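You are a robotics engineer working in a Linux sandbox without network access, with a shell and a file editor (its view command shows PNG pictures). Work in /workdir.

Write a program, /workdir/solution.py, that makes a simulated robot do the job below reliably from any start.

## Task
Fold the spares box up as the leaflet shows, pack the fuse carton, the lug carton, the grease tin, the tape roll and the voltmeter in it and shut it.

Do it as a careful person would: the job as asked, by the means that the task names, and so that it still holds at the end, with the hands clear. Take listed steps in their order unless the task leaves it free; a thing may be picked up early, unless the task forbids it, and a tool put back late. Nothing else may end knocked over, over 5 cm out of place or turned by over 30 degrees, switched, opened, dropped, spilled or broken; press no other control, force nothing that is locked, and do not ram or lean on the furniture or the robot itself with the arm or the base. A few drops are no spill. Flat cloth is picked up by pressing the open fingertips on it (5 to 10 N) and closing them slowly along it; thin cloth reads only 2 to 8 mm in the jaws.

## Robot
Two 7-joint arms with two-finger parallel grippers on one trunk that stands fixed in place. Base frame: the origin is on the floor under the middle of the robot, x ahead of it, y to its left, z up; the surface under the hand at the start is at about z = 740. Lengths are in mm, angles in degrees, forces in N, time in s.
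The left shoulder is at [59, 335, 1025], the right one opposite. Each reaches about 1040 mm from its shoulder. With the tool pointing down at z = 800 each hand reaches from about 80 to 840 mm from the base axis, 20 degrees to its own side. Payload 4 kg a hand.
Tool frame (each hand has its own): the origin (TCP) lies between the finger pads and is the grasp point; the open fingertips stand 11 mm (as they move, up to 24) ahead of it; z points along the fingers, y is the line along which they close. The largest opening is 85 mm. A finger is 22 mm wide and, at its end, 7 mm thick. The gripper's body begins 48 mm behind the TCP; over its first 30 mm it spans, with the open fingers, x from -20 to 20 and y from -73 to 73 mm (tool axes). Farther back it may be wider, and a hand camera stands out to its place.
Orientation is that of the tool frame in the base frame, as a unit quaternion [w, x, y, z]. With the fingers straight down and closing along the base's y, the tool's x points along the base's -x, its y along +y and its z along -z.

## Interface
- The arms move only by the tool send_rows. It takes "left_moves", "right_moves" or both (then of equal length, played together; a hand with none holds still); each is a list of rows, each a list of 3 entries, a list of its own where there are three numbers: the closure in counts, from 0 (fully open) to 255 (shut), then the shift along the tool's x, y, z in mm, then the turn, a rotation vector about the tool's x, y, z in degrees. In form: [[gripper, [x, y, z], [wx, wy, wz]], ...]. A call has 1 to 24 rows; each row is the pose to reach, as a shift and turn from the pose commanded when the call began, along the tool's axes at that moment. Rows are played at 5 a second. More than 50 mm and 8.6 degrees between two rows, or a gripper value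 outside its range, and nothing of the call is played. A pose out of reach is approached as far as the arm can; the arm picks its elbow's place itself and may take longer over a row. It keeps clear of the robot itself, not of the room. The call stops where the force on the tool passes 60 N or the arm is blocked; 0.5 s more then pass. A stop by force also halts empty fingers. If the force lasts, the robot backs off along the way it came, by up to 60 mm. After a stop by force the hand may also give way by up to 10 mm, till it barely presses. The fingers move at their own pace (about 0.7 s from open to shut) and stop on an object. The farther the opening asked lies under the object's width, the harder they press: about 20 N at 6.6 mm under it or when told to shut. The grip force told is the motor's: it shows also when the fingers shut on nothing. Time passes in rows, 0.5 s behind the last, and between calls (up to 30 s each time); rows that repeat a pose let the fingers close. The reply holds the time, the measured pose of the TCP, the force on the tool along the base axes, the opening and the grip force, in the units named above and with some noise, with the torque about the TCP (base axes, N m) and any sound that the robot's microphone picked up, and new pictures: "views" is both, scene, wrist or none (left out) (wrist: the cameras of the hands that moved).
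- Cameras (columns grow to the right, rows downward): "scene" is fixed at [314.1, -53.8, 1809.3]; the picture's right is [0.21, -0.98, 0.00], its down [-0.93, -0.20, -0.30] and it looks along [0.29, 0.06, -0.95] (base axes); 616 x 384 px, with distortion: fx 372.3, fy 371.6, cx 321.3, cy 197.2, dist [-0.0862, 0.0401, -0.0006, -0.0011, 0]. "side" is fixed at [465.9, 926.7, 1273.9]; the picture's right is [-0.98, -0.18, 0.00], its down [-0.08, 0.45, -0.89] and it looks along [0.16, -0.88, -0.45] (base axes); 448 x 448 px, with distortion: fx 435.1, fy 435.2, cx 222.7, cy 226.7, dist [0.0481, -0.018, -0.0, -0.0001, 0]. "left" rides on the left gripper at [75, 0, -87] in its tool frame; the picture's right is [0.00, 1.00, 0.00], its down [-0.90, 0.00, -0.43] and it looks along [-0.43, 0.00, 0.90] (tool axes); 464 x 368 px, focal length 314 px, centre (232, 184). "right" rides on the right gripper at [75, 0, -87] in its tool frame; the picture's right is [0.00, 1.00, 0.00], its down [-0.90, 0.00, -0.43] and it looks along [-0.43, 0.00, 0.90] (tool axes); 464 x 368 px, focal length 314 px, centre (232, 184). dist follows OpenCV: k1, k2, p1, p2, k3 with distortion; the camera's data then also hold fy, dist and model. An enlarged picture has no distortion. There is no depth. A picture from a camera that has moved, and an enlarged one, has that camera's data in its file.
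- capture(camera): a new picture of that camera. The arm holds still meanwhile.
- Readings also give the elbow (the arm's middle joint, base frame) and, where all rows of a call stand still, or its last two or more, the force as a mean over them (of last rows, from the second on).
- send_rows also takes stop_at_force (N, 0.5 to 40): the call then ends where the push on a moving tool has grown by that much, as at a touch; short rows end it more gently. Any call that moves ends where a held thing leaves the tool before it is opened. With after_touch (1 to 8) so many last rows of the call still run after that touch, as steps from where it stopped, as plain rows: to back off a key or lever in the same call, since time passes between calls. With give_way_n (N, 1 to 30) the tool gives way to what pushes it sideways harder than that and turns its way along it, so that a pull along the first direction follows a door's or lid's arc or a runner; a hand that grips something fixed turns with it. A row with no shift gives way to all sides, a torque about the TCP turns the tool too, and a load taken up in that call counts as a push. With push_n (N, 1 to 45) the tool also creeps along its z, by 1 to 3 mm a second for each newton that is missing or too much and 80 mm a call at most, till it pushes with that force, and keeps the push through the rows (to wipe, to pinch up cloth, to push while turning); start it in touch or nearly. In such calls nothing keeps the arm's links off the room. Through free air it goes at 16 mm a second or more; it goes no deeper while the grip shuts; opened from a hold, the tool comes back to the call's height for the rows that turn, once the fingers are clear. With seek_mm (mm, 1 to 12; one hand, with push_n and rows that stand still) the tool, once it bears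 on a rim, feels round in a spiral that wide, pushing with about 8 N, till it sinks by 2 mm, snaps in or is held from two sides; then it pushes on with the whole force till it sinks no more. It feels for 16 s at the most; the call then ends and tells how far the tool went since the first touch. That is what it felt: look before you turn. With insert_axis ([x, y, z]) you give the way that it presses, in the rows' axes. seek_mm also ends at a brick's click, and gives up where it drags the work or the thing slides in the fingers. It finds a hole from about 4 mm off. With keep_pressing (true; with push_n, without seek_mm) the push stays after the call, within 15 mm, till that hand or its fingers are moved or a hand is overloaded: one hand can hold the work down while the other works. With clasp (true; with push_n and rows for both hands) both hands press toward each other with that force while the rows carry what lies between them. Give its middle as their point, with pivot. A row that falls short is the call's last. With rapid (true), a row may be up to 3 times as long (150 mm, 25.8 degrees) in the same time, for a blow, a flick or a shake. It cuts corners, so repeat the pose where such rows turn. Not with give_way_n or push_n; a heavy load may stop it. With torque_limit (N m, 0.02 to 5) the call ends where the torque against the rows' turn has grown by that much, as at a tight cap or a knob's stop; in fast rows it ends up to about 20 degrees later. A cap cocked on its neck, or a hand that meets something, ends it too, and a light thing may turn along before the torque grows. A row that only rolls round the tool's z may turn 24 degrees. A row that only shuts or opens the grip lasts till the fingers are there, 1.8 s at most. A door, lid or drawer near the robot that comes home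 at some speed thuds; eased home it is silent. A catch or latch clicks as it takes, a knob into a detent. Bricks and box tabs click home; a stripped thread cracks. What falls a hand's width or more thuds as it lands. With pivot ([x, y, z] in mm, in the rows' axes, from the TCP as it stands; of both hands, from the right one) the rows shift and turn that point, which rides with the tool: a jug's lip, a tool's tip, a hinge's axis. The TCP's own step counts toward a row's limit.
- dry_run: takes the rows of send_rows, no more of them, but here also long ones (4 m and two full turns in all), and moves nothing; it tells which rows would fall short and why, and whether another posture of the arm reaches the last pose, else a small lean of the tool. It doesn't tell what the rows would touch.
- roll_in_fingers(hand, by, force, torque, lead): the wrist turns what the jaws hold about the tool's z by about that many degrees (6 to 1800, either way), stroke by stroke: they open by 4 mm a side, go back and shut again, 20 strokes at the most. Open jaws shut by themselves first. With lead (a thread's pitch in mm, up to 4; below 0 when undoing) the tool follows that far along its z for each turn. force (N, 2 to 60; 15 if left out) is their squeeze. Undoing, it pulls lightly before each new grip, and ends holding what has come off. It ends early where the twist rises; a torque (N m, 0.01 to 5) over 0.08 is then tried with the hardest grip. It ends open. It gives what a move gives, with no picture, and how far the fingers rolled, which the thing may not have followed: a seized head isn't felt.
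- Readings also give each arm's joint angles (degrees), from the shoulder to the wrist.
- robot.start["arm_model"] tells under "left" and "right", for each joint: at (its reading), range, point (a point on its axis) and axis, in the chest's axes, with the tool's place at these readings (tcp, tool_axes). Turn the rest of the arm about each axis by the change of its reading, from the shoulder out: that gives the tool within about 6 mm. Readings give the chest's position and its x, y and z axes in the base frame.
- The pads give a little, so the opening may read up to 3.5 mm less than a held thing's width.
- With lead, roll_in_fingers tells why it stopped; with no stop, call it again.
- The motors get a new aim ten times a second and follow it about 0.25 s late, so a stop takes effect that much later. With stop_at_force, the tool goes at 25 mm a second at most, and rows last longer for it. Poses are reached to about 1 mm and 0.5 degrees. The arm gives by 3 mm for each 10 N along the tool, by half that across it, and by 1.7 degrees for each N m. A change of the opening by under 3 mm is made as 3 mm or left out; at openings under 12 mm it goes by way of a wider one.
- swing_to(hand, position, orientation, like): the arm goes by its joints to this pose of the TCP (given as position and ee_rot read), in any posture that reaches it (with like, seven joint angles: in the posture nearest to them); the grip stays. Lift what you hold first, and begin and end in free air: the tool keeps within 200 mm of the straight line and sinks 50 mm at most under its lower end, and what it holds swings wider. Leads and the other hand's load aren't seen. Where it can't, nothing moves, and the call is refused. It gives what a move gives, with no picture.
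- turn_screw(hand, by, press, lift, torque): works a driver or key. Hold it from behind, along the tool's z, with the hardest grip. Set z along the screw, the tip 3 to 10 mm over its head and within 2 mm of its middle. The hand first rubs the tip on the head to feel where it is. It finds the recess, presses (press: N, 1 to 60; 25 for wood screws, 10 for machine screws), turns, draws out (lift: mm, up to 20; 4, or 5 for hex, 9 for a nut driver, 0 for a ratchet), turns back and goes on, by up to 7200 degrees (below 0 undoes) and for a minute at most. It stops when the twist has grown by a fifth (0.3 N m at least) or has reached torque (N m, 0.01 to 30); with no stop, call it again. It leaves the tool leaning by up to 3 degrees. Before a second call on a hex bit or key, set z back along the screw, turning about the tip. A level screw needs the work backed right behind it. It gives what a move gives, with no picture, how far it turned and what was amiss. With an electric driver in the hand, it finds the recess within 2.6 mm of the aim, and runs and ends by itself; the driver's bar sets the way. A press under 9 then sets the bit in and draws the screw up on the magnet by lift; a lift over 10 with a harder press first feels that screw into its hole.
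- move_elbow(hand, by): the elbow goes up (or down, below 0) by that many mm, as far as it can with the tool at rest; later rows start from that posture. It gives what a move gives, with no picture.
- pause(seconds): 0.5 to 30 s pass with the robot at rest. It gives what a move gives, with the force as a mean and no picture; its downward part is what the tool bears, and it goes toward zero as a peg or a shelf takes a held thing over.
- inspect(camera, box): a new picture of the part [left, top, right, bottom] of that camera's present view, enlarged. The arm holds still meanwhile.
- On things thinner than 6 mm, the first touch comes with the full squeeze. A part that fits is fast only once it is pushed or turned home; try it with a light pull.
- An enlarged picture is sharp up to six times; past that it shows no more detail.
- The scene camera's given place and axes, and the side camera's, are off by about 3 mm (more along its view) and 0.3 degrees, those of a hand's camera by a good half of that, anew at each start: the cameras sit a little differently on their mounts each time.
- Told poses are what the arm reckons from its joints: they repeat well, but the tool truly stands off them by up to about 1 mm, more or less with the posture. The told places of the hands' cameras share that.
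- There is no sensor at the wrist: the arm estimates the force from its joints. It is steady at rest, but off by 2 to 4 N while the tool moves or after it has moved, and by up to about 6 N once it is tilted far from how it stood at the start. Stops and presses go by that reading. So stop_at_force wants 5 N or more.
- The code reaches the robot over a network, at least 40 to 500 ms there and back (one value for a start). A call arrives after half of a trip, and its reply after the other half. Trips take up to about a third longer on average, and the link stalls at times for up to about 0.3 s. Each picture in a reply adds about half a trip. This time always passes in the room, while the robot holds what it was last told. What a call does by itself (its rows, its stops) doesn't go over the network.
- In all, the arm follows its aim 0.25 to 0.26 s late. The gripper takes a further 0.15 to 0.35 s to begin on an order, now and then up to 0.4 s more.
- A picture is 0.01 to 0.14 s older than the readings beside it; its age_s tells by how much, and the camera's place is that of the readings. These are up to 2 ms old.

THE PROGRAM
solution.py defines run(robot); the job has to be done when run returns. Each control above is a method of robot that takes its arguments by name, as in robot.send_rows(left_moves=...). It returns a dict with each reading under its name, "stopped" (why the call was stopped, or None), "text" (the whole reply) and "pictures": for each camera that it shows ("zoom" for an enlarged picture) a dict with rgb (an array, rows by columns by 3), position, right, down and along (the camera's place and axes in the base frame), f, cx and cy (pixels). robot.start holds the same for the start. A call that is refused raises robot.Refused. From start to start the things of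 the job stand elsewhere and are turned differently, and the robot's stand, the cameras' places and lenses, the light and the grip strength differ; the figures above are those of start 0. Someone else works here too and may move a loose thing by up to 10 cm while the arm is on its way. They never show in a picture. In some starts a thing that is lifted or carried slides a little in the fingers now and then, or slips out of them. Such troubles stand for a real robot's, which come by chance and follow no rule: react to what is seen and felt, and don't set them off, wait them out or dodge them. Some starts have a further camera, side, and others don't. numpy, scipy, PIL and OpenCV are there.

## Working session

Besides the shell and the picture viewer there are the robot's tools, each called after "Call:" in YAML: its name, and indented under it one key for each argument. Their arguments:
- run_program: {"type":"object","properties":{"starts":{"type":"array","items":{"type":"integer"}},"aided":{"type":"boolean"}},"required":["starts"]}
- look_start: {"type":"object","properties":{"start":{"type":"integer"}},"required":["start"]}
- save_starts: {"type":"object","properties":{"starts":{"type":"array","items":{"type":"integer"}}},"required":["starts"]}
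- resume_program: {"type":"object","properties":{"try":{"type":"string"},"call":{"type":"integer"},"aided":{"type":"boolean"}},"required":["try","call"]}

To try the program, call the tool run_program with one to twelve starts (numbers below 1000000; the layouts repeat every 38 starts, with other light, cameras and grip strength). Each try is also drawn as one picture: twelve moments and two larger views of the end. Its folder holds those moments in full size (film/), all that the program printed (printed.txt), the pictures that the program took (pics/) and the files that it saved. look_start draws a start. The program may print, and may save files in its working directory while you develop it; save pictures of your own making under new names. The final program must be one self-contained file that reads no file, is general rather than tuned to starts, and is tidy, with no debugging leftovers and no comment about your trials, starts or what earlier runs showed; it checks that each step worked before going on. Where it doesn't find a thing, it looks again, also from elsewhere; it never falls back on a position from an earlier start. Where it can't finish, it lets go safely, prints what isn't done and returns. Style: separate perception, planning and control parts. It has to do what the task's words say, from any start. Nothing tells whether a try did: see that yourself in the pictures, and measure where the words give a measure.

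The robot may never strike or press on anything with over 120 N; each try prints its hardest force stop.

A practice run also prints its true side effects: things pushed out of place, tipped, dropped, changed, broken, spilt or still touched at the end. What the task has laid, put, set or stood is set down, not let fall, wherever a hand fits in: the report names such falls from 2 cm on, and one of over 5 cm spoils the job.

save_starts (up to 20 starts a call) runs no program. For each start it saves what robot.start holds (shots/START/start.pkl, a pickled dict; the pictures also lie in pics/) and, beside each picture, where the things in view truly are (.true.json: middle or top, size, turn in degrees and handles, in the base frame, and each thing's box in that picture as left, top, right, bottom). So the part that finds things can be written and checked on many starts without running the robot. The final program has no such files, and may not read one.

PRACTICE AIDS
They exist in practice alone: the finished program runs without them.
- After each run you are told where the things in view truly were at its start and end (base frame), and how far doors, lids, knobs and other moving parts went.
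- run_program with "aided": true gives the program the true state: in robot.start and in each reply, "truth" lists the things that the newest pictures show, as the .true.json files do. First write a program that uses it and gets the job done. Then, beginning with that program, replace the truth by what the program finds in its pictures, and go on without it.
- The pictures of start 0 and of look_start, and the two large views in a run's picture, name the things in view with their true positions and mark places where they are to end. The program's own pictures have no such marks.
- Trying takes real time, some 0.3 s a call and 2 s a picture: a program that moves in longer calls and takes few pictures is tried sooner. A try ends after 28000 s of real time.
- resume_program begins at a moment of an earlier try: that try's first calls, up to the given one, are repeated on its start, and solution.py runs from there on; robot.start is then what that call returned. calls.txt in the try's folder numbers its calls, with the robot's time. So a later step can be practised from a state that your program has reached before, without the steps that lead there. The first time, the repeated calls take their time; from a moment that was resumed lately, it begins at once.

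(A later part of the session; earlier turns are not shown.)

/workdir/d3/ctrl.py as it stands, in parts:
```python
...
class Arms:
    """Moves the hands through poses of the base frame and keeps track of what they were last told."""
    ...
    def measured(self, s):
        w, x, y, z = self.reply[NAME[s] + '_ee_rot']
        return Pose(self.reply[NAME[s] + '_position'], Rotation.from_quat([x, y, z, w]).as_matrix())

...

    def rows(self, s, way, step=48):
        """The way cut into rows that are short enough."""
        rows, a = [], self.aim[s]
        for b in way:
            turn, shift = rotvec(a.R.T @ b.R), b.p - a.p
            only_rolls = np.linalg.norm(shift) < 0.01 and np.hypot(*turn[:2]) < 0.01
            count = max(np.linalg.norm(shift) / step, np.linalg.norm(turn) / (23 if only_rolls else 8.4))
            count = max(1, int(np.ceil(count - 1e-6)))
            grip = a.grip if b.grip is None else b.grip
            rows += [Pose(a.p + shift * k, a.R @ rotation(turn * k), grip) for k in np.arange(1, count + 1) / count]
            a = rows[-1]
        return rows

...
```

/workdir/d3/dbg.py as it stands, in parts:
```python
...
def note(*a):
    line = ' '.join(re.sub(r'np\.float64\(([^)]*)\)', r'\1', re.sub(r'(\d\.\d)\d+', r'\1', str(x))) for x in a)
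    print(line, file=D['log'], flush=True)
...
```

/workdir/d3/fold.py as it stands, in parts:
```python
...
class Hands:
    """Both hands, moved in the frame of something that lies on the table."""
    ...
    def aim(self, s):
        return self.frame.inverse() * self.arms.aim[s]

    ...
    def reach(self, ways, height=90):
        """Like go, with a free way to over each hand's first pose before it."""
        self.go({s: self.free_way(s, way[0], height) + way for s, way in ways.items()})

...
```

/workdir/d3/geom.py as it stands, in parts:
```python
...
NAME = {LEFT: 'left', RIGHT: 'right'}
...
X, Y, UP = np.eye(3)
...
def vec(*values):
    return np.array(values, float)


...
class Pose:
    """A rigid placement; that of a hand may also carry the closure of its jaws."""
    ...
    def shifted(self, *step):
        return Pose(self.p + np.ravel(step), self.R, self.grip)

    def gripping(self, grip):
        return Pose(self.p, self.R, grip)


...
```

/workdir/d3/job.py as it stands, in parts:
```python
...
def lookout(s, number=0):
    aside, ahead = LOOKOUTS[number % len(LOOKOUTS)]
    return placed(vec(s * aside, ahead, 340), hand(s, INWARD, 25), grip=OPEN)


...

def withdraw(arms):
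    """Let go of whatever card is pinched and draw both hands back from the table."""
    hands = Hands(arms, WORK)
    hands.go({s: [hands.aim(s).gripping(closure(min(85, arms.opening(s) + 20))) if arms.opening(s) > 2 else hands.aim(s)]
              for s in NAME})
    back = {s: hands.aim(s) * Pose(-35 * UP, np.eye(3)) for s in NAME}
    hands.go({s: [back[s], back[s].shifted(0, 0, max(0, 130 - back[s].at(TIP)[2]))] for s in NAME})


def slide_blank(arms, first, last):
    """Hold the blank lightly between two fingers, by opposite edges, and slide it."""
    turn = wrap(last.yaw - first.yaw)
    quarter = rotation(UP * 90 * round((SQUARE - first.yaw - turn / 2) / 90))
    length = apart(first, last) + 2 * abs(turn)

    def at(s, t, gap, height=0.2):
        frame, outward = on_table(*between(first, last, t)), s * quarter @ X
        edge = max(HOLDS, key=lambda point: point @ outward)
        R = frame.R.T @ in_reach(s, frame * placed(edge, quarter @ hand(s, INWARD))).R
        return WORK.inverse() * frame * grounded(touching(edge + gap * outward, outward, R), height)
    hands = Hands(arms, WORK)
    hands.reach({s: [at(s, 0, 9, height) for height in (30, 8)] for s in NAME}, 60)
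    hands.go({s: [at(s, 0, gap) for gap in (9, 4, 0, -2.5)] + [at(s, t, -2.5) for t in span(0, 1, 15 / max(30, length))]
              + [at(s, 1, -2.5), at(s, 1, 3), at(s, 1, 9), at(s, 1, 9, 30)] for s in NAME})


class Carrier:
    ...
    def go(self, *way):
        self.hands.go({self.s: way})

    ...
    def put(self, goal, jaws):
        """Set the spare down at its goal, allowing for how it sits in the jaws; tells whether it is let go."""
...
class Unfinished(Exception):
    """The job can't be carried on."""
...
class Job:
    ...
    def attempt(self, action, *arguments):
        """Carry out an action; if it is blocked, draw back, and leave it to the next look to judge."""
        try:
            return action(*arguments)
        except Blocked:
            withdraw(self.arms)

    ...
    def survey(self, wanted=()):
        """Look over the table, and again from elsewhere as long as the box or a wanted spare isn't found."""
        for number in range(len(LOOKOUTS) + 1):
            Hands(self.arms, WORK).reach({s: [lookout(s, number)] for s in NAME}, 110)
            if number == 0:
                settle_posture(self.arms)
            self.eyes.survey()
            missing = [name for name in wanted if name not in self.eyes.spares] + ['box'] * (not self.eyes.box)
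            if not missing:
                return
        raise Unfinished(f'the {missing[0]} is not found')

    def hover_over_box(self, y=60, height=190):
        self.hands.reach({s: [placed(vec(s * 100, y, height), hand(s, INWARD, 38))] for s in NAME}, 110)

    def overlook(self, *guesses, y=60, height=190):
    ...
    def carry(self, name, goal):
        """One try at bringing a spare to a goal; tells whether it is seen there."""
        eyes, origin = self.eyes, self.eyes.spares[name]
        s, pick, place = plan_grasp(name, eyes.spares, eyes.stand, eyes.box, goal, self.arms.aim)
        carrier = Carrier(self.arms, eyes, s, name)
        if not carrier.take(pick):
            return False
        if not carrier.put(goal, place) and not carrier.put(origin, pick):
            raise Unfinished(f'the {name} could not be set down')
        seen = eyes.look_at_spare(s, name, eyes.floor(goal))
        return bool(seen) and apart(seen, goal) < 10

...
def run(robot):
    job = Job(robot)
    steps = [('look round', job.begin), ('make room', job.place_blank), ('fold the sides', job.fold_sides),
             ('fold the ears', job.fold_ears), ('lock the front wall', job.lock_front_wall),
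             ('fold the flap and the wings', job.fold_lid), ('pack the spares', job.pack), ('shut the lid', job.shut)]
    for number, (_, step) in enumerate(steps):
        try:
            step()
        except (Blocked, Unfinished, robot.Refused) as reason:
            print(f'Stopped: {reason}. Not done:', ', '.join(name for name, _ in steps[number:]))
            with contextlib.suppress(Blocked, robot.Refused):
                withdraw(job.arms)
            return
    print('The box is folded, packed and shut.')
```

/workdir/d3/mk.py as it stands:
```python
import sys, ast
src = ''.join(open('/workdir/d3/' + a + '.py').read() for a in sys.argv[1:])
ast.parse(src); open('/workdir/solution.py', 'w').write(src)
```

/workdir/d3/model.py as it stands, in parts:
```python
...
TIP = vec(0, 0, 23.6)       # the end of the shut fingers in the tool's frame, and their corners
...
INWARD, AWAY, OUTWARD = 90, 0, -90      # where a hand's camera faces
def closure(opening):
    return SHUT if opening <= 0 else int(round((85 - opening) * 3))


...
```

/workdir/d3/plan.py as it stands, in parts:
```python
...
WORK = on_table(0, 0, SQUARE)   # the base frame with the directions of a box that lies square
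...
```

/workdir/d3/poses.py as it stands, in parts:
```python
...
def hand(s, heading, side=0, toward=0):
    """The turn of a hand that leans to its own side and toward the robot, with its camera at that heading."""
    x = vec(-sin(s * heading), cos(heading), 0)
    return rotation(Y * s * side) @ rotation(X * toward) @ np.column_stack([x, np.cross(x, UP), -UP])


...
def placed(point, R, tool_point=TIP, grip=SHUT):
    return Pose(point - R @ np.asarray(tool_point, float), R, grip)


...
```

```bash
cd /workdir; cut -c1-250 runs/049_start64/log.txt | sed 's/ j[-0-9,]*//g'
```

```text
#4 237s send_ L(-102,33,6) F(-2,-13,35) op3 R(-64,-60,7) F(-1,15,-6) op43 lfe=89 ls=90 lbe=87 iw=87 fw=83 wt=50 rfe=89 B490,-54,743/-91/1 
#5 240s send_ L(-101,33,6) F(-1,-19,35) op3 R(-64,-60,9) F(-4,24,-11) op41 lfe=89 ls=91 lbe=87 iw=98 fw=83 wt=38 rfe=89 B486,-56,745/-91/2 
#6 244s send_ L(-102,33,6) F(2,-11,32) op3 R(-67,-128,91) F(1,-2,-2) op60 ls=89 lbe=87 iw=52 wt=46 lfe=87 fw=50 rfe=88 B491,-57,741/-91/0 
> withdraw
#7 247s send_ L(-106,32,6) F(-0,-2,2) op23 R(-70,-129,92) F(-0,-1,-1) op80 ls=84 lbe=87 lfe=87 iw=52 wt=46 fw=50 B492,-61,741/-91/0 
#8 248s send_ L(-112,43,120) F(-0,-1,-2) op23 R(-74,-144,133) F(0,-0,-1) op80 lbe=87 ls=84 iw=52 wt=46 lfe=87 fw=50 rfe=88 B492,-61,741/-91/0 
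#9 252s send_ L(-111,59,180) F(1,1,-3) R(90,54,193) F(-1,-1,2) lbe=87 ls=84 rbe=87 rs=84 lfe=87 rfe=88 iw=52 B492,-61,741/-91/0 
look1 #11 252s/532 look_at_box B(492,-62,-91)e(0,-1,0) True q69 fw=50/50 wt=82/46 iw=97/52 ls=90/84 rs=84/84 clicks=0 [0.5]
#12 257s send_ L(-103,34,2) F(1,-1,5) op52 R(-61,-127,99) F(0,1,-0) lbe=87 ls=84 iw=52 wt=46 lfe=87 fw=50 rfe=88 B492,-61,741/-91/0 
#13 258s send_ L(-101,36,7) F(-1,-1,13) op3 R(-60,-128,99) F(1,1,-0) lbe=87 ls=90 iw=52 wt=46 lfe=87 fw=50 rfe=87 B494,-58,741/-90/0 
#14 260s send_ L(-101,37,6) F(-6,-7,36) op3 R(-60,-129,99) F(1,1,-0) lbe=87 ls=90 iw=52 wt=46 lfe=88 fw=50 rfe=87 B494,-58,741/-90/0 
> squeeze_front_wall
#15 264s send_ L(-101,36,6) F(-4,-5,35) op3 R(-60,-63,11) F(3,1,2) op41 lfe=90 lbe=87 ls=90 iw=78 fw=87 wt=70 rfe=89 B496,-59,741/-90/0 
#16 269s send_ L(-101,36,6) F(-3,-7,35) op3 R(-60,-72,14) F(-2,13,0) op10 lfe=90 lbe=87 ls=91 wt=70 iw=110 fw=90 rfe=90 B494,-60,742/-91/0 
#17 273s send_ L(-101,36,6) F(-2,-6,34) op3 R(-61,-72,14) F(-0,1,1) op46 lfe=90 lbe=87 ls=91 wt=72 iw=107 fw=90 rfe=90 B494,-60,741/-91/0 
> press_tabs
#18 277s send_ L(-101,36,6) F(-2,-6,34) op3 R(-8,-79,67) F(-1,1,-1) lbe=87 ls=90 wt=76 iw=103 fw=90 lfe=90 rfe=90 rs=88 B494,-60,741/-91/0 
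#19 278s send_ L(-107,35,2) F(-2,1,5) op42 R(-12,-77,67) F(-0,1,-1) ls=90 wt=76 lbe=87 iw=103 fw=90 lfe=90 rfe=90 rs=88 B493,-64,741/-91/0 
#20 282s send_ L(-104,60,180) F(-1,3,-2) R(97,55,193) F(0,1,1) lbe=87 ls=90 rbe=86 rs=88 lfe=90 rfe=90 wt=76 B493,-64,741/-91/0 
look2 #22 282s/607 look_at_box B(494,-68,-91)e(0,-4,-0) True q74 fw=92/90 wt=82/76 iw=97/103 ls=92/90 rs=93/88 clicks=0 [0.4]
#23 287s send_ L(-100,35,3) F(-1,-3,8) op51 R(-58,-127,99) F(0,1,1) lbe=87 ls=90 wt=76 lfe=90 fw=90 iw=103 rfe=90 B494,-64,741/-91/0 
#24 289s send_ L(-101,35,6) F(-3,-2,13) op3 R(-57,-129,99) F(0,1,1) lbe=87 ls=91 wt=76 lfe=90 fw=90 iw=103 rfe=90 B496,-63,741/-91/0 
#25 290s send_ L(-102,35,6) F(-8,-9,37) op3 R(-58,-130,99) F(0,1,1) lbe=87 ls=91 wt=76 lfe=90 fw=90 iw=103 rfe=90 B496,-64,741/-91/0 
> squeeze_front_wall
#26 293s send_ L(-101,36,6) F(-7,-8,36) op3 R(-60,-64,11) F(1,-1,1) op42 lfe=90 lbe=87 ls=91 iw=103 fw=90 wt=76 rfe=90 B496,-64,741/-91/0 
#27 299s send_ L(-101,36,6) F(-5,-8,36) op3 R(-60,-71,15) F(-1,12,0) op10 lfe=90 lbe=87 ls=91 wt=77 iw=104 fw=90 rfe=90 B496,-65,741/-91/0 
#28 303s send_ L(-101,36,6) F(-5,-7,35) op3 R(-60,-71,15) F(-0,-1,2) op46 lfe=90 lbe=87 ls=91 wt=77 iw=102 fw=90 rfe=90 B496,-65,741/-91/0 
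> press_tabs
#29 307s send_ L(-101,36,6) F(-5,-6,34) op3 R(-9,-78,66) F(0,1,0) lbe=87 wt=77 ls=91 iw=102 fw=90 lfe=90 rfe=90 rs=89 B496,-65,741/-91/0 
#30 308s send_ L(-107,35,2) F(-0,1,6) op42 R(-15,-77,66) F(0,1,0) ls=90 wt=77 lbe=87 iw=102 fw=90 lfe=90 rfe=90 rs=89 B495,-71,741/-91/0 
#31 314s send_ L(-105,60,180) F(1,2,-3) R(94,54,193) F(-0,-1,1) lbe=87 ls=90 rbe=86 rs=89 lfe=90 rfe=90 wt=77 B495,-71,741/-91/0 
look3 #33 314s/679 look_at_box B(495,-74,-91)e(0,-3,-0) True q73 fw=92/90 wt=82/77 iw=97/102 ls=94/90 rs=92/89 clicks=0 [0.4]
#34 318s send_ L(-100,35,3) F(0,-1,6) op51 R(-59,-127,99) F(2,2,-1) lbe=87 ls=90 lfe=90 wt=77 fw=90 iw=102 rfe=90 B495,-71,741/-91/0 
#35 320s send_ L(-101,36,7) F(-5,-1,13) op3 R(-60,-129,99) F(2,1,-1) lbe=87 ls=91 wt=77 lfe=90 fw=90 iw=102 rfe=90 B498,-70,741/-90/0 
#36 321s send_ L(-101,35,6) F(-9,-8,36) op3 R(-58,-130,99) F(2,1,-1) lbe=87 ls=91 lfe=90 wt=77 fw=90 iw=102 rfe=90 B498,-70,741/-91/0 
> squeeze_front_wall
#37 324s send_ L(-102,35,6) F(-8,-7,35) op3 R(-61,-64,11) F(-1,-0,1) op42 lfe=90 lbe=87 ls=90 iw=102 fw=90 wt=77 rfe=90 B498,-71,741/-91/0 
#38 330s send_ L(-101,35,6) F(-7,-7,35) op3 R(-59,-71,14) F(-0,12,1) op10 lfe=90 lbe=87 ls=90 wt=78 iw=103 fw=90 rfe=90 B498,-71,741/-91/0 
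#39 334s send_ L(-102,35,6) F(-7,-6,34) op3 R(-61,-71,14) F(1,1,2) op46 lfe=90 lbe=87 ls=90 wt=78 iw=101 fw=90 rfe=90 B498,-72,741/-91/0 
> press_tabs
#40 338s send_ L(-101,36,6) F(-6,-6,34) op3 R(-9,-79,66) F(-0,-0,0) lbe=87 ls=90 wt=78 iw=101 fw=90 lfe=90 rfe=90 rs=89 B498,-72,741/-91/0 
#41 339s send_ L(-108,34,2) F(-1,2,4) op42 R(-15,-79,66) F(-1,-0,0) ls=90 wt=78 lbe=87 iw=101 fw=90 lfe=90 rfe=90 rs=89 B498,-78,741/-91/0 
#42 344s send_ L(-106,59,180) F(-1,-0,-1) R(94,54,192) F(-1,1,0) lbe=87 ls=90 rbe=86 rs=89 lfe=90 rfe=90 wt=78 B497,-78,741/-91/0 
look4 #44 344s/737 look_at_box B(498,-82,-91)e(1,-4,0) True q73 fw=92/90 wt=82/78 iw=97/101 ls=92/90 rs=93/89 clicks=0 [0.6]
#45 349s send_ L(-101,35,2) F(2,-2,7) op52 R(-58,-126,98) F(-1,1,-0) lbe=87 ls=90 wt=78 lfe=90 fw=90 iw=101 rfe=90 B498,-78,741/-91/0 
#46 350s send_ L(-101,37,7) F(-4,-3,12) op3 R(-59,-127,98) F(-1,1,-0) lbe=87 ls=91 wt=78 lfe=90 fw=90 iw=101 rfe=90 B500,-77,741/-90/0 
#47 351s send_ L(-101,37,6) F(-8,-8,35) op3 R(-59,-128,98) F(-1,1,-0) lbe=87 ls=91 wt=78 lfe=90 fw=90 iw=101 rfe=90 B500,-77,741/-90/0 
> squeeze_front_wall
#48 355s send_ L(-101,35,6) F(-7,-8,34) op3 R(-60,-63,11) F(1,-1,2) op42 lfe=90 lbe=87 ls=91 iw=101 fw=90 wt=78 rfe=90 B500,-78,741/-91/0 
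#49 360s send_ L(-102,36,6) F(-6,-7,34) op3 R(-59,-71,14) F(-1,9,0) op10 lfe=90 lbe=87 ls=91 wt=78 iw=102 fw=90 rfe=90 B500,-79,741/-91/0 
#50 364s send_ L(-101,36,6) F(-6,-6,34) op3 R(-59,-71,14) F(1,-1,0) op46 lfe=90 lbe=87 ls=91 wt=78 iw=101 fw=90 rfe=90 B500,-79,741/-91/0 
> press_tabs
#51 368s send_ L(-101,36,6) F(-5,-6,33) op3 R(-8,-78,66) F(0,-1,0) lbe=87 ls=90 wt=79 iw=100 fw=90 lfe=90 rfe=90 rs=89 B500,-79,741/-91/0 
#52 369s send_ L(-107,35,2) F(-2,1,6) op42 R(-13,-78,66) F(0,-1,0) ls=90 wt=79 lbe=87 iw=100 fw=90 lfe=90 rfe=90 rs=89 B500,-84,741/-91/0 
#53 373s send_ L(-107,59,180) F(-3,2,-1) R(94,55,193) F(-0,-1,2) lbe=87 ls=90 rbe=86 rs=89 lfe=90 rfe=90 wt=79 B500,-85,741/-91/0 
look5 #55 373s/810 look_at_box B(500,-88,-91)e(0,-3,0) True q72 fw=92/90 wt=82/79 iw=97/100 ls=93/90 rs=93/89 clicks=0 [0.6]
```

```bash
cd /workdir; python - <<'E'
s=open('d3/ctrl.py').read()
s=s.replace('''    def rows(self, s, way, step=48):''','''    def drop_drift(self):
        """In free air a hand is where it was told to be, so a difference is an error of the reckoning."""
        for s in NAME:
            if np.linalg.norm(self.measured(s).p - self.aim[s].p) > 3:
                self.aim[s] = self.measured(s).gripping(self.aim[s].grip)

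    def rows(self, s, way, step=48):''')
open('d3/ctrl.py','w').write(s)
s=open('d3/job.py').read()
a=s.index("def withdraw(arms):"); b=s.index("def slide_blank")
s=s[:a]+'''def withdraw(arms):
    """Let go of whatever card is pinched and draw both hands back from the table, as far as they get."""
    hands = Hands(arms, WORK)

    def loosened(s):
        opening = arms.opening(s)
        return hands.aim(s).gripping(closure(min(85, opening + 20))) if opening > 2 else hands.aim(s)

    def drawn_back(s):
        return hands.aim(s) * Pose(-35 * UP, np.eye(3))

    def raised(s):
        return hands.aim(s).shifted(0, 0, max(0, 130 - hands.aim(s).at(TIP)[2]))
    for pose in (loosened, drawn_back, raised):
        with contextlib.suppress(Blocked):
            hands.go({s: [pose(s)] for s in NAME})


'''+s[b:]
s=s.replace('''            Hands(self.arms, WORK).reach({s: [lookout(s, number)] for s in NAME}, 110)
''','''            self.attempt(Hands(self.arms, WORK).reach, {s: [lookout(s, number)] for s in NAME}, 110)
''')
s=s.replace('''        self.hands.reach({s: [placed(vec(s * 100, y, height), hand(s, INWARD, 38))] for s in NAME}, 110)
''','''        self.attempt(self.hands.reach, {s: [placed(vec(s * 100, y, height), hand(s, INWARD, 38))] for s in NAME}, 110)
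        self.arms.drop_drift()
''')
s=s.replace('''        if not carrier.put(goal, place) and not carrier.put(origin, pick):
            raise Unfinished(f'the {name} could not be set down')
''','''        for spot, jaws in ((goal, place), (origin, pick)):
            with contextlib.suppress(Blocked):
                if carrier.put(spot, jaws):
                    break
        else:
            raise Unfinished(f'the {name} could not be set down')
''')
s=s.replace('''            with contextlib.suppress(Blocked, robot.Refused):
                withdraw(job.arms)''','''            with contextlib.suppress(robot.Refused):
                withdraw(job.arms)''')
open('d3/job.py','w').write(s)
s=open('d3/dbg2.py').read()
s+='''_dd = Arms.drop_drift
def _dd2(arms):
    note('  drift', *[np.linalg.norm(arms.measured(s).p - arms.aim[s].p) for s in NAME]); _dd(arms)
Arms.drop_drift = _dd2
'''
open('d3/dbg2.py','w').write(s)
E
python d3/mk.py geom model see poses plan ctrl fold job dbg dbg2; cat tmp/t4.py | head -30; python tmp/t4.py 2>&1 | tail -5
```

```text
import sys,json,glob,time,os; sys.path.insert(0,'/workdir/d3')
from mock import *
src=open('/workdir/solution.py').read(); os.makedirs('/tmp/m',exist_ok=True); os.chdir('/tmp/m')
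m=Mock(4); P=pickle.load(open('/workdir/shots/4/start.pkl','rb'))['pictures']; m.start['pictures']=P
looks=[pickle.load(open(f,'rb')) for f in sorted(glob.glob('/workdir/runs/031_start4/look*.pkl'))]
def capture(camera):
    near=[d for d in looks if camera in d['pictures']]
    s={'left':-1,'right':1}.get(camera,1); p=np.array(m.reply()[{-1:'left',1:'right'}[s]+'_position'])
    d=min(near,key=lambda d:np.linalg.norm(d['hands'][s][0]-p)//30+(d['call']<=capture.at)*0.5+d['call']/1000); 
    if camera=='scene' or d['kind']=='spare' or (camera=='right' and d['kind']=='box'): capture.at=d['call']
    return dict(pictures={camera:d['pictures'][camera]},truth=list(d['truth'].values()),text='',stopped=None)
capture.at=0; m.capture=capture
exec(src); run(m)
Stopped: the blank could not be brought into place. Not done: make room, fold the sides, fold the ears, lock the front wall, fold the flap and the wings, pack the spares, shut the lid
```

Call:
run_program:
  starts: [42,67,68,69,70,72,73,74,75,90,101,102]
  aided: true

```text
start 42: the program ran to its end; ended at 430 s after 231 calls; force stops 0; side effects: none; picture: runs/052_start42/film.png
truly, at the start (base frame, mm): spares box middle [493.0, 22.0, 741.0], turned -90.0 degrees; fuse carton middle [525.0, 308.0, 749.0], turned -176.0 degrees; spares box inside top [495.0, 22.0, 743.0], turned -90.0 degrees; lug carton middle [421.0, 280.0, 750.0], turned -108.0 degrees; grease tin middle [611.0, 256.0, 749.0], turned -145.0 degrees; tape roll middle [348.0, -203.0, 749.0], turned 59.0 degrees; voltmeter middle [588.0, -238.0, 750.0], turned 173.0 degrees; spares box right side middle [493.0, -103.0, 741.0], turned to 0.0 degrees (shut 90.0, open 0.0); spares box right front ear middle [394.0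, -102.0, 741.0], turned to -0.0 degrees (shut 90.0, open 0.0); spares box left side middle [494.0, 146.0, 741.0], turned to 0.0 degrees (shut 90.0, open 0.0); spares box left back ear middle [590.0, 145.0, 741.0], turned to 0.0 degrees (shut 90.0, open 0.0); leaflet middle [791.0, 432.0, 873.0], turned -98.0 degrees; spares box front wall middle [397.0, 22.0, 741.0], turned to -0.0 degrees (shut 90.0, open 0.0); spares box wall top middle [371.0, 22.0, 741.0], turned to -0.0 degrees (shut 90.0, open 0.0); spares box right back ear middle [589.0, -103.0, 741.0], turned to 0.0 degrees (shut 90.0, open 0.0); spares box left front ear middle [394.0, 146.0, 741.0], turned to -0.0 degrees (shut 90.0, open 0.0)
truly, at the end (base frame, mm): spares box middle [495.0, -36.0, 741.0], turned -89.0 degrees; fuse carton middle [467.0, -81.0, 752.0], turned -89.0 degrees; spares box inside top [497.0, -36.0, 743.0], turned -89.0 degrees; lug carton middle [466.0, 5.0, 753.0], turned -89.0 degrees; grease tin middle [517.0, 24.0, 752.0], turned -73.0 degrees; tape roll middle [521.0, -34.0, 752.0], turned 59.0 degrees; voltmeter middle [521.0, -97.0, 753.0], turned -179.0 degrees; spares box right back ear middle [567.0, -112.0, 764.0], turned to 89.5 degrees (shut 90.0, open 0.0); spares box left back ear middle [565.0, 41.0, 764.0], turned to 89.4 degrees (shut 90.0, open 0.0); spares box left lid wing middle [499.0, 61.0, 767.0], turned to 87.6 degrees (shut 90.0, open 0.0); spares box right lid wing middle [501.0, -134.0, 767.0], turned to 88.3 degrees (shut 90.0, open 0.0); spares box left side middle [494.0, 65.0, 764.0], turned to 89.6 degrees (shut 90.0, open 0.0); spares box right side middle [496.0, -138.0, 764.0], turned to 89.6 degrees (shut 90.0, open 0.0); spares box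 lid middle [502.0, -36.0, 784.0], turned to 94.8 degrees (shut 90.0, open 0.0); spares box back wall middle [570.0, -35.0, 764.0], turned to 87.3 degrees (shut 90.0, open 0.0); spares box left front ear middle [423.0, 36.0, 764.0], turned to 89.6 degrees (shut 90.0, open 0.0)
truly, parts that move: spares box right side turns from 90 (shut) to 0 (open) degrees: 0 at the start, -0.1 to 146.7 on the way, 89.6 at the end; spares box right front ear turns from 90 (shut) to 0 (open) degrees: -0 at the start, -27.9 to 154 on the way, 89.6 at the end; spares box left side turns from 90 (shut) to 0 (open) degrees: 0 at the start, -0.1 to 147.4 on the way, 89.6 at the end; spares box left back ear turns from 90 (shut) to 0 (open) degrees: 0 at the start, -30.3 to 151.2 on the way, 89.4 at the end; spares box front wall turns from 90 (shut) to 0 (open) degrees: -0 at the start, -0 to 90.8 on the way, 89.4 at the end; spares box wall top turns from 90 (shut) to 0 (open) degrees: -0 at the start, -0 to 89.7 on the way, 81.2 at the end; spares box right back ear turns from 90 (shut) to 0 (open) degrees: 0 at the start, -27.9 to 150.5 on the way, 89.5 at the end; spares box left front ear turns from 90 (shut) to 0 (open) degrees: -0 at the start, -30.4 to 151.9 on the way, 89.6 at the end
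#94 205s send_ L(-101,34,10) F(-1,-2,2) op3 j-11,2,74,-27 R(-63,-64,10) F(-1,0,-1) op25 j-34,27,24,31 lfe=90 lbe=86 ls=90 iw=70 fw=88 wt=89 rfe=90 B499,-33,742/-90/0 stopped in row 12 (right hand): the held thing left the tool; the commanded pose is now the measured one
The box is folded, packed and shut.

start 67: the program ran to its end; ended at 457 s after 211 calls; force stops 0; side effects: none; picture: runs/052_start67/film.png
truly, at the start (base frame, mm): spares box middle [564.0, -45.0, 741.0], turned -108.0 degrees; fuse carton middle [625.0, 241.0, 749.0], turned -9.0 degrees; spares box inside top [565.0, -45.0, 743.0], turned -108.0 degrees; lug carton middle [488.0, 214.0, 750.0], turned 94.0 degrees; grease tin middle [406.0, 272.0, 749.0], turned 52.0 degrees; tape roll middle [547.0, -382.0, 749.0], turned 103.0 degrees; voltmeter middle [663.0, -309.0, 750.0], turned 42.0 degrees; spares box left front ear middle [507.0, 104.0, 741.0], turned to -0.0 degrees (shut 90.0, open 0.0); spares box right front ear middle [431.0, -132.0, 741.0], turned to -0.0 degrees (shut 90.0, open 0.0); spares box right side middle [526.0, -163.0, 741.0], turned to 0.0 degrees (shut 90.0, open 0.0); spares box left side middle [602.0, 74.0, 741.0], turned to 0.0 degrees (shut 90.0, open 0.0); spares box front wall middle [471.0, -15.0, 741.0], turned to -0.0 degrees (shut 90.0, open 0.0); spares box wall top middle [447.0, -7.0, 741.0], turned to -0.0 degrees (shut 90.0, open 0.0); spares box inner wall middle [423.0, 1.0, 741.0], turned to 0.0 degrees (shut 90.0, open 0.0); spares box right back ear middle [617.0, -192.0, 741.0], turned to 0.0 degrees (shut 90.0, open 0.0); spares box left back ear middle [693.0, 44.0, 741.0], turned to 0.0 degrees (shut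 90.0, open 0.0)
truly, at the end (base frame, mm): spares box middle [491.0, -68.0, 741.0], turned -89.0 degrees; fuse carton middle [461.0, -113.0, 752.0], turned 91.0 degrees; spares box inside top [492.0, -68.0, 743.0], turned -89.0 degrees; lug carton middle [459.0, -28.0, 753.0], turned 91.0 degrees; grease tin middle [513.0, -8.0, 752.0], turned 4.0 degrees; tape roll middle [515.0, -65.0, 752.0], turned 106.0 degrees; voltmeter middle [515.0, -128.0, 753.0], turned 1.0 degrees; spares box right back ear middle [563.0, -143.0, 764.0], turned to 89.4 degrees (shut 90.0, open 0.0); spares box left back ear middle [560.0, 9.0, 764.0], turned to 89.5 degrees (shut 90.0, open 0.0); spares box right lid wing middle [496.0, -164.0, 767.0], turned to 93.9 degrees (shut 90.0, open 0.0); spares box left lid wing middle [493.0, 29.0, 766.0], turned to 90.7 degrees (shut 90.0, open 0.0); spares box right side middle [492.0, -170.0, 764.0], turned to 89.5 degrees (shut 90.0, open 0.0); spares box left side middle [489.0, 34.0, 764.0], turned to 89.7 degrees (shut 90.0, open 0.0); spares box lid middle [497.0, -68.0, 784.0], turned to 93.9 degrees (shut 90.0, open 0.0); spares box back wall middle [565.0, -67.0, 764.0], turned to 88.5 degrees (shut 90.0, open 0.0); spares box left front ear middle [418.0, 4.0, 764.0], turned to 89.6 degrees (shut 90.0, open 0.0)
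truly, parts that move: spares box left front ear turns from 90 (shut) to 0 (open) degrees: -0 at the start, -32.8 to 152 on the way, 89.6 at the end; spares box right front ear turns from 90 (shut) to 0 (open) degrees: -0 at the start, -27.9 to 153.2 on the way, 89.6 at the end; spares box right side turns from 90 (shut) to 0 (open) degrees: 0 at the start, -0.1 to 146.7 on the way, 89.5 at the end; spares box left side turns from 90 (shut) to 0 (open) degrees: 0 at the start, -0.1 to 147.9 on the way, 89.7 at the end; spares box front wall turns from 90 (shut) to 0 (open) degrees: -0 at the start, -0 to 90.8 on the way, 89.4 at the end; spares box wall top turns from 90 (shut) to 0 (open) degrees: -0 at the start, -0 to 87.2 on the way, 82.2 at the end; spares box inner wall turns from 90 (shut) to 0 (open) degrees: 0 at the start, 0 to 109.6 on the way, 96.8 at the end; spares box right back ear turns from 90 (shut) to 0 (open) degrees: 0 at the start, -27.9 to 151.3 on the way, 89.4 at the end
#74 195s send_ L(-101,33,10) F(-0,1,2) op3 j-6,-3,76,-26 R(-64,-59,7) F(0,-0,1) op35 j-38,35,24,27 lfe=89 ls=90 lbe=88 iw=64 fw=88 wt=83 rfe=89 B495,-62,742/-90/0 stopped in row 4 (right hand): the held thing left the tool; the commanded pose is now the measured one
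#139 330s send_ L(-367,32,240) F(0,2,1) j-76,22,73,70 R(-2,24,10) F(2,-2,2) op50 j15,-16,46,-16 bw=17 lbe=88 iw=97 rbe=87 wt=82 fw=89 ls=90 rs=89 lfe=90 B494,-68,741/-89/0 stopped in row 5 (right hand): the force on the tool changed by as much as was asked; the commanded pose now lies on the row's line, as far 
The box is folded, packed and shut.

start 68: the program ran to its end; ended at 390 s after 209 calls; force stops 0; side effects: none; picture: runs/052_start68/film.png
truly, at the start (base frame, mm): spares box middle [589.0, -80.0, 741.0], turned -90.0 degrees; fuse carton middle [416.0, 242.0, 749.0], turned 52.0 degrees; spares box inside top [590.0, -80.0, 743.0], turned -90.0 degrees; lug carton middle [648.0, 174.0, 750.0], turned -38.0 degrees; grease tin middle [587.0, 310.0, 749.0], turned -157.0 degrees; tape roll middle [623.0, -342.0, 749.0], turned -29.0 degrees; voltmeter middle [756.0, -286.0, 750.0], turned -81.0 degrees; spares box right front ear middle [490.0, -205.0, 741.0], turned to -0.0 degrees (shut 90.0, open 0.0); spares box right side middle [590.0, -205.0, 741.0], turned to 0.0 degrees (shut 90.0, open 0.0); spares box front wall middle [492.0, -81.0, 741.0], turned to -0.0 degrees (shut 90.0, open 0.0); spares box wall top middle [466.0, -81.0, 741.0], turned to -0.0 degrees (shut 90.0, open 0.0); spares box inner wall middle [441.0, -81.0, 741.0], turned to 0.0 degrees (shut 90.0, open 0.0); spares box right back ear middle [686.0, -204.0, 741.0], turned to 0.0 degrees (shut 90.0, open 0.0); spares box left front ear middle [488.0, 43.0, 741.0], turned to -0.0 degrees (shut 90.0, open 0.0); spares box back wall middle [685.0, -80.0, 741.0], turned to -0.0 degrees (shut 90.0, open 0.0); spares box left side middle [588.0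, 44.0, 741.0], turned to 0.0 degrees (shut 90.0, open 0.0)
truly, at the end (base frame, mm): spares box middle [498.0, -63.0, 741.0], turned -89.0 degrees; fuse carton middle [466.0, -108.0, 752.0], turned 91.0 degrees; spares box inside top [499.0, -63.0, 743.0], turned -89.0 degrees; lug carton middle [464.0, -21.0, 753.0], turned -89.0 degrees; grease tin middle [519.0, -2.0, 752.0], turned -161.0 degrees; tape roll middle [522.0, -58.0, 752.0], turned -28.0 degrees; voltmeter middle [521.0, -121.0, 753.0], turned -179.0 degrees; spares box left back ear middle [568.0, 15.0, 764.0], turned to 89.4 degrees (shut 90.0, open 0.0); spares box right back ear middle [570.0, -138.0, 764.0], turned to 89.4 degrees (shut 90.0, open 0.0); spares box left lid wing middle [501.0, 35.0, 767.0], turned to 89.1 degrees (shut 90.0, open 0.0); spares box right lid wing middle [504.0, -160.0, 767.0], turned to 87.6 degrees (shut 90.0, open 0.0); spares box left side middle [496.0, 39.0, 764.0], turned to 89.7 degrees (shut 90.0, open 0.0); spares box right side middle [499.0, -164.0, 764.0], turned to 89.6 degrees (shut 90.0, open 0.0); spares box lid middle [505.0, -62.0, 784.0], turned to 94.8 degrees (shut 90.0, open 0.0); spares box back wall middle [573.0, -61.0, 764.0], turned to 87.4 degrees (shut 90.0, open 0.0); spares box left front ear middle [426.0, 10.0, 764.0], turned to 89.6 degrees (shut 90.0, open 0.0)
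truly, parts that move: spares box right front ear turns from 90 (shut) to 0 (open) degrees: -0 at the start, -27.9 to 150.5 on the way, 89.6 at the end; spares box right side turns from 90 (shut) to 0 (open) degrees: 0 at the start, -0.1 to 146.7 on the way, 89.6 at the end; spares box front wall turns from 90 (shut) to 0 (open) degrees: -0 at the start, -0 to 90.8 on the way, 89.4 at the end; spares box wall top turns from 90 (shut) to 0 (open) degrees: -0 at the start, -0 to 88.8 on the way, 82.7 at the end; spares box inner wall turns from 90 (shut) to 0 (open) degrees: 0 at the start, 0 to 108.9 on the way, 96.3 at the end; spares box right back ear turns from 90 (shut) to 0 (open) degrees: 0 at the start, -27.9 to 151 on the way, 89.4 at the end; spares box left front ear turns from 90 (shut) to 0 (open) degrees: -0 at the start, -29.8 to 153.4 on the way, 89.6 at the end; spares box back wall turns from 90 (shut) to 0 (open) degrees: -0 at the start, -0.2 to 90.5 on the way, 87.4 at the end
#72 168s send_ L(-101,30,9) F(0,-0,0) op3 j-8,-1,76,-28 R(-63,-64,10) F(0,1,-2) op25 j-39,35,25,28 lfe=90 ls=90 lbe=87 iw=72 fw=88 wt=87 rfe=90 B503,-61,742/-90/0 stopped in row 10 (right hand): the held thing left the tool; the commanded pose is now the measured one
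The box is folded, packed and shut.

start 69: the program ran to its end; ended at 487 s after 249 calls; force stops 0; side effects: none; picture: runs/052_start69/film.png
truly, at the start (base frame, mm): spares box middle [458.0, 12.0, 741.0], turned -96.0 degrees; fuse carton middle [433.0, 268.0, 749.0], turned 114.0 degrees; spares box inside top [460.0, 11.0, 743.0], turned -96.0 degrees; lug carton middle [530.0, 197.0, 750.0], turned -41.0 degrees; grease tin middle [631.0, 237.0, 749.0], turned 84.0 degrees; tape roll middle [364.0, -195.0, 749.0], turned 5.0 degrees; voltmeter middle [568.0, -279.0, 750.0], turned 34.0 degrees; spares box left side middle [470.0, 135.0, 741.0], turned to 0.0 degrees (shut 90.0, open 0.0); spares box right back ear middle [541.0, -121.0, 741.0], turned to 0.0 degrees (shut 90.0, open 0.0); spares box left back ear middle [566.0, 125.0, 741.0], turned to 0.0 degrees (shut 90.0, open 0.0); spares box right side middle [446.0, -112.0, 741.0], turned to 0.0 degrees (shut 90.0, open 0.0); spares box left front ear middle [371.0, 145.0, 741.0], turned to -0.0 degrees (shut 90.0, open 0.0); spares box right lid wing middle [637.0, -121.0, 741.0], turned to 0.0 degrees (shut 90.0, open 0.0); spares box left lid wing middle [659.0, 106.0, 741.0], turned to 0.0 degrees (shut 90.0, open 0.0); spares box back wall middle [554.0, 2.0, 741.0], turned to -0.0 degrees (shut 90.0, open 0.0); spares box right front ear middle [347.0, -102.0, 741.0], turned to -0.0 degrees (shut 90.0, open 0.0)
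truly, at the end (base frame, mm): spares box middle [490.0, -53.0, 741.0], turned -88.0 degrees; fuse carton middle [461.0, -98.0, 752.0], turned 91.0 degrees; spares box inside top [492.0, -53.0, 743.0], turned -88.0 degrees; lug carton middle [459.0, -12.0, 753.0], turned -89.0 degrees; grease tin middle [512.0, 7.0, 752.0], turned 96.0 degrees; tape roll middle [514.0, -49.0, 752.0], turned 8.0 degrees; voltmeter middle [514.0, -113.0, 753.0], turned 1.0 degrees; spares box right back ear middle [563.0, -128.0, 764.0], turned to 89.5 degrees (shut 90.0, open 0.0); spares box left back ear middle [559.0, 25.0, 764.0], turned to 89.5 degrees (shut 90.0, open 0.0); spares box right lid wing middle [496.0, -151.0, 767.0], turned to 87.6 degrees (shut 90.0, open 0.0); spares box left lid wing middle [491.0, 44.0, 767.0], turned to 88.8 degrees (shut 90.0, open 0.0); spares box right side middle [493.0, -155.0, 764.0], turned to 89.4 degrees (shut 90.0, open 0.0); spares box left side middle [487.0, 48.0, 764.0], turned to 89.8 degrees (shut 90.0, open 0.0); spares box lid middle [496.0, -53.0, 784.0], turned to 92.9 degrees (shut 90.0, open 0.0); spares box back wall middle [564.0, -51.0, 764.0], turned to 89.3 degrees (shut 90.0, open 0.0); spares box right front ear middle [421.0, -128.0, 764.0], turned to 89.6 degrees (shut 90.0, open 0.0)
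truly, parts that move: spares box left side turns from 90 (shut) to 0 (open) degrees: 0 at the start, -0.1 to 146.9 on the way, 89.8 at the end; spares box right back ear turns from 90 (shut) to 0 (open) degrees: 0 at the start, -35.1 to 152.7 on the way, 89.5 at the end; spares box left back ear turns from 90 (shut) to 0 (open) degrees: 0 at the start, -28.6 to 152 on the way, 89.5 at the end; spares box right side turns from 90 (shut) to 0 (open) degrees: 0 at the start, -0.1 to 148.5 on the way, 89.4 at the end; spares box left front ear turns from 90 (shut) to 0 (open) degrees: -0 at the start, -28.6 to 153.3 on the way, 89.6 at the end; spares box right lid wing turns from 90 (shut) to 0 (open) degrees: 0 at the start, 0 to 151.1 on the way, 87.6 at the end; spares box left lid wing turns from 90 (shut) to 0 (open) degrees: 0 at the start, 0 to 154.7 on the way, 88.8 at the end; spares box back wall turns from 90 (shut) to 0 (open) degrees: -0 at the start, -0.1 to 90.5 on the way, 89.3 at the end
The box is folded, packed and shut.

start 70: the program ran to its end; ended at 446 s after 245 calls; force stops 0; side effects: none; picture: runs/052_start70/film.png
truly, at the start (base frame, mm): spares box middle [559.0, -46.0, 741.0], turned -109.0 degrees; fuse carton middle [508.0, 339.0, 749.0], turned -125.0 degrees; spares box inside top [560.0, -47.0, 743.0], turned -109.0 degrees; lug carton middle [459.0, 218.0, 750.0], turned -70.0 degrees; grease tin middle [633.0, 197.0, 749.0], turned 18.0 degrees; tape roll middle [513.0, -265.0, 749.0], turned 109.0 degrees; voltmeter middle [410.0, -241.0, 750.0], turned 41.0 degrees; spares box left front ear middle [506.0, 104.0, 741.0], turned to -0.0 degrees (shut 90.0, open 0.0); spares box right front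 ear middle [424.0, -131.0, 741.0], turned to -0.0 degrees (shut 90.0, open 0.0); spares box left side middle [599.0, 71.0, 741.0], turned to 0.0 degrees (shut 90.0, open 0.0); spares box right side middle [518.0, -163.0, 741.0], turned to 0.0 degrees (shut 90.0, open 0.0); spares box wall top middle [443.0, -6.0, 741.0], turned to -0.0 degrees (shut 90.0, open 0.0); spares box inner wall middle [419.0, 3.0, 741.0], turned to 0.0 degrees (shut 90.0, open 0.0); spares box front wall middle [467.0, -14.0, 741.0], turned to -0.0 degrees (shut 90.0, open 0.0); spares box right back ear middle [609.0, -195.0, 741.0], turned to 0.0 degrees (shut 90.0, open 0.0); spares box left back ear middle [690.0, 39.0, 741.0], turned to 0.0 degrees (shut 90.0, open 0.0)
truly, at the end (base frame, mm): spares box middle [496.0, -57.0, 741.0], turned -90.0 degrees; fuse carton middle [466.0, -102.0, 752.0], turned -89.0 degrees; spares box inside top [497.0, -57.0, 743.0], turned -90.0 degrees; lug carton middle [463.0, -16.0, 753.0], turned -90.0 degrees; grease tin middle [516.0, 2.0, 752.0], turned 13.0 degrees; tape roll middle [519.0, -54.0, 752.0], turned 106.0 degrees; voltmeter middle [519.0, -117.0, 753.0], turned 0.0 degrees; spares box right back ear middle [567.0, -133.0, 764.0], turned to 89.5 degrees (shut 90.0, open 0.0); spares box left back ear middle [566.0, 20.0, 764.0], turned to 89.5 degrees (shut 90.0, open 0.0); spares box left lid wing middle [498.0, 40.0, 766.0], turned to 87.8 degrees (shut 90.0, open 0.0); spares box right lid wing middle [500.0, -155.0, 766.0], turned to 88.2 degrees (shut 90.0, open 0.0); spares box left side middle [495.0, 44.0, 764.0], turned to 89.5 degrees (shut 90.0, open 0.0); spares box right side middle [497.0, -159.0, 764.0], turned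 to 89.4 degrees (shut 90.0, open 0.0); spares box lid middle [501.0, -57.0, 783.0], turned to 93.2 degrees (shut 90.0, open 0.0); spares box back wall middle [570.0, -57.0, 764.0], turned to 89.4 degrees (shut 90.0, open 0.0); spares box left front ear middle [424.0, 15.0, 764.0], turned to 89.6 degrees (shut 90.0, open 0.0)
truly, parts that move: spares box left front ear turns from 90 (shut) to 0 (open) degrees: -0 at the start, -28.1 to 152.1 on the way, 89.6 at the end; spares box right front ear turns from 90 (shut) to 0 (open) degrees: -0 at the start, -30.5 to 151.2 on the way, 89.6 at the end; spares box left side turns from 90 (shut) to 0 (open) degrees: 0 at the start, -0.1 to 146.8 on the way, 89.5 at the end; spares box right side turns from 90 (shut) to 0 (open) degrees: 0 at the start, -0.1 to 147.4 on the way, 89.4 at the end; spares box wall top turns from 90 (shut) to 0 (open) degrees: -0 at the start, -0 to 89.6 on the way, 82.4 at the end; spares box inner wall turns from 90 (shut) to 0 (open) degrees: 0 at the start, 0 to 109.8 on the way, 96.6 at the end; spares box front wall turns from 90 (shut) to 0 (open) degrees: -0 at the start, -0 to 90.8 on the way, 89.4 at the end; spares box right back ear turns from 90 (shut) to 0 (open) degrees: 0 at the start, -30.4 to 152 on the way, 89.5 at the end
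#94 198s send_ L(-103,32,7) F(-0,-0,-1) op3 j-10,1,75,-28 R(-65,-66,13) F(-1,-0,0) op21 j-33,26,22,33 lfe=90 ls=90 lbe=86 iw=77 wt=86 fw=88 rfe=90 B496,-52,742/-91/0 stopped in row 15 (right hand): the held thing left the tool; the commanded pose is now the measured one
#108 228s send_ L(-102,32,7) F(2,-1,0) op3 j-16,6,76,-31 R(-64,-61,7) F(0,-1,0) op30 j-35,28,24,33 lfe=90 ls=90 lbe=86 iw=93 fw=88 wt=61 rfe=89 B500,-54,742/-90/0 stopped in row 8 (right hand): the held thing left the tool; the commanded pose is now the measured one
The box is folded, packed and shut.

start 72: the program ran to its end; ended at 509 s after 260 calls; force stops 0; side effects: none; picture: runs/052_start72/film.png
truly, at the start (base frame, mm): spares box middle [559.0, 91.0, 741.0], turned -110.0 degrees; fuse carton middle [514.0, 359.0, 749.0], turned 68.0 degrees; spares box inside top [561.0, 91.0, 743.0], turned -110.0 degrees; lug carton middle [351.0, 256.0, 750.0], turned -80.0 degrees; grease tin middle [654.0, 289.0, 749.0], turned -131.0 degrees; tape roll middle [530.0, -266.0, 749.0], turned 67.0 degrees; voltmeter middle [493.0, -156.0, 750.0], turned 96.0 degrees; spares box right side middle [518.0, -26.0, 741.0], turned to 0.0 degrees (shut 90.0, open 0.0); spares box right back ear middle [608.0, -58.0, 741.0], turned to 0.0 degrees (shut 90.0, open 0.0); spares box left front ear middle [508.0, 241.0, 741.0], turned to -0.0 degrees (shut 90.0, open 0.0); spares box right front ear middle [424.0, 8.0, 741.0], turned to -0.0 degrees (shut 90.0, open 0.0); spares box inner wall middle [420.0, 141.0, 741.0], turned to 0.0 degrees (shut 90.0, open 0.0); spares box wall top middle [444.0, 132.0, 741.0], turned to -0.0 degrees (shut 90.0, open 0.0); spares box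 right lid wing middle [701.0, -80.0, 741.0], turned to 0.0 degrees (shut 90.0, open 0.0); spares box left side middle [601.0, 208.0, 741.0], turned to 0.0 degrees (shut 90.0, open 0.0); spares box front wall middle [468.0, 124.0, 741.0], turned to -0.0 degrees (shut 90.0, open 0.0)
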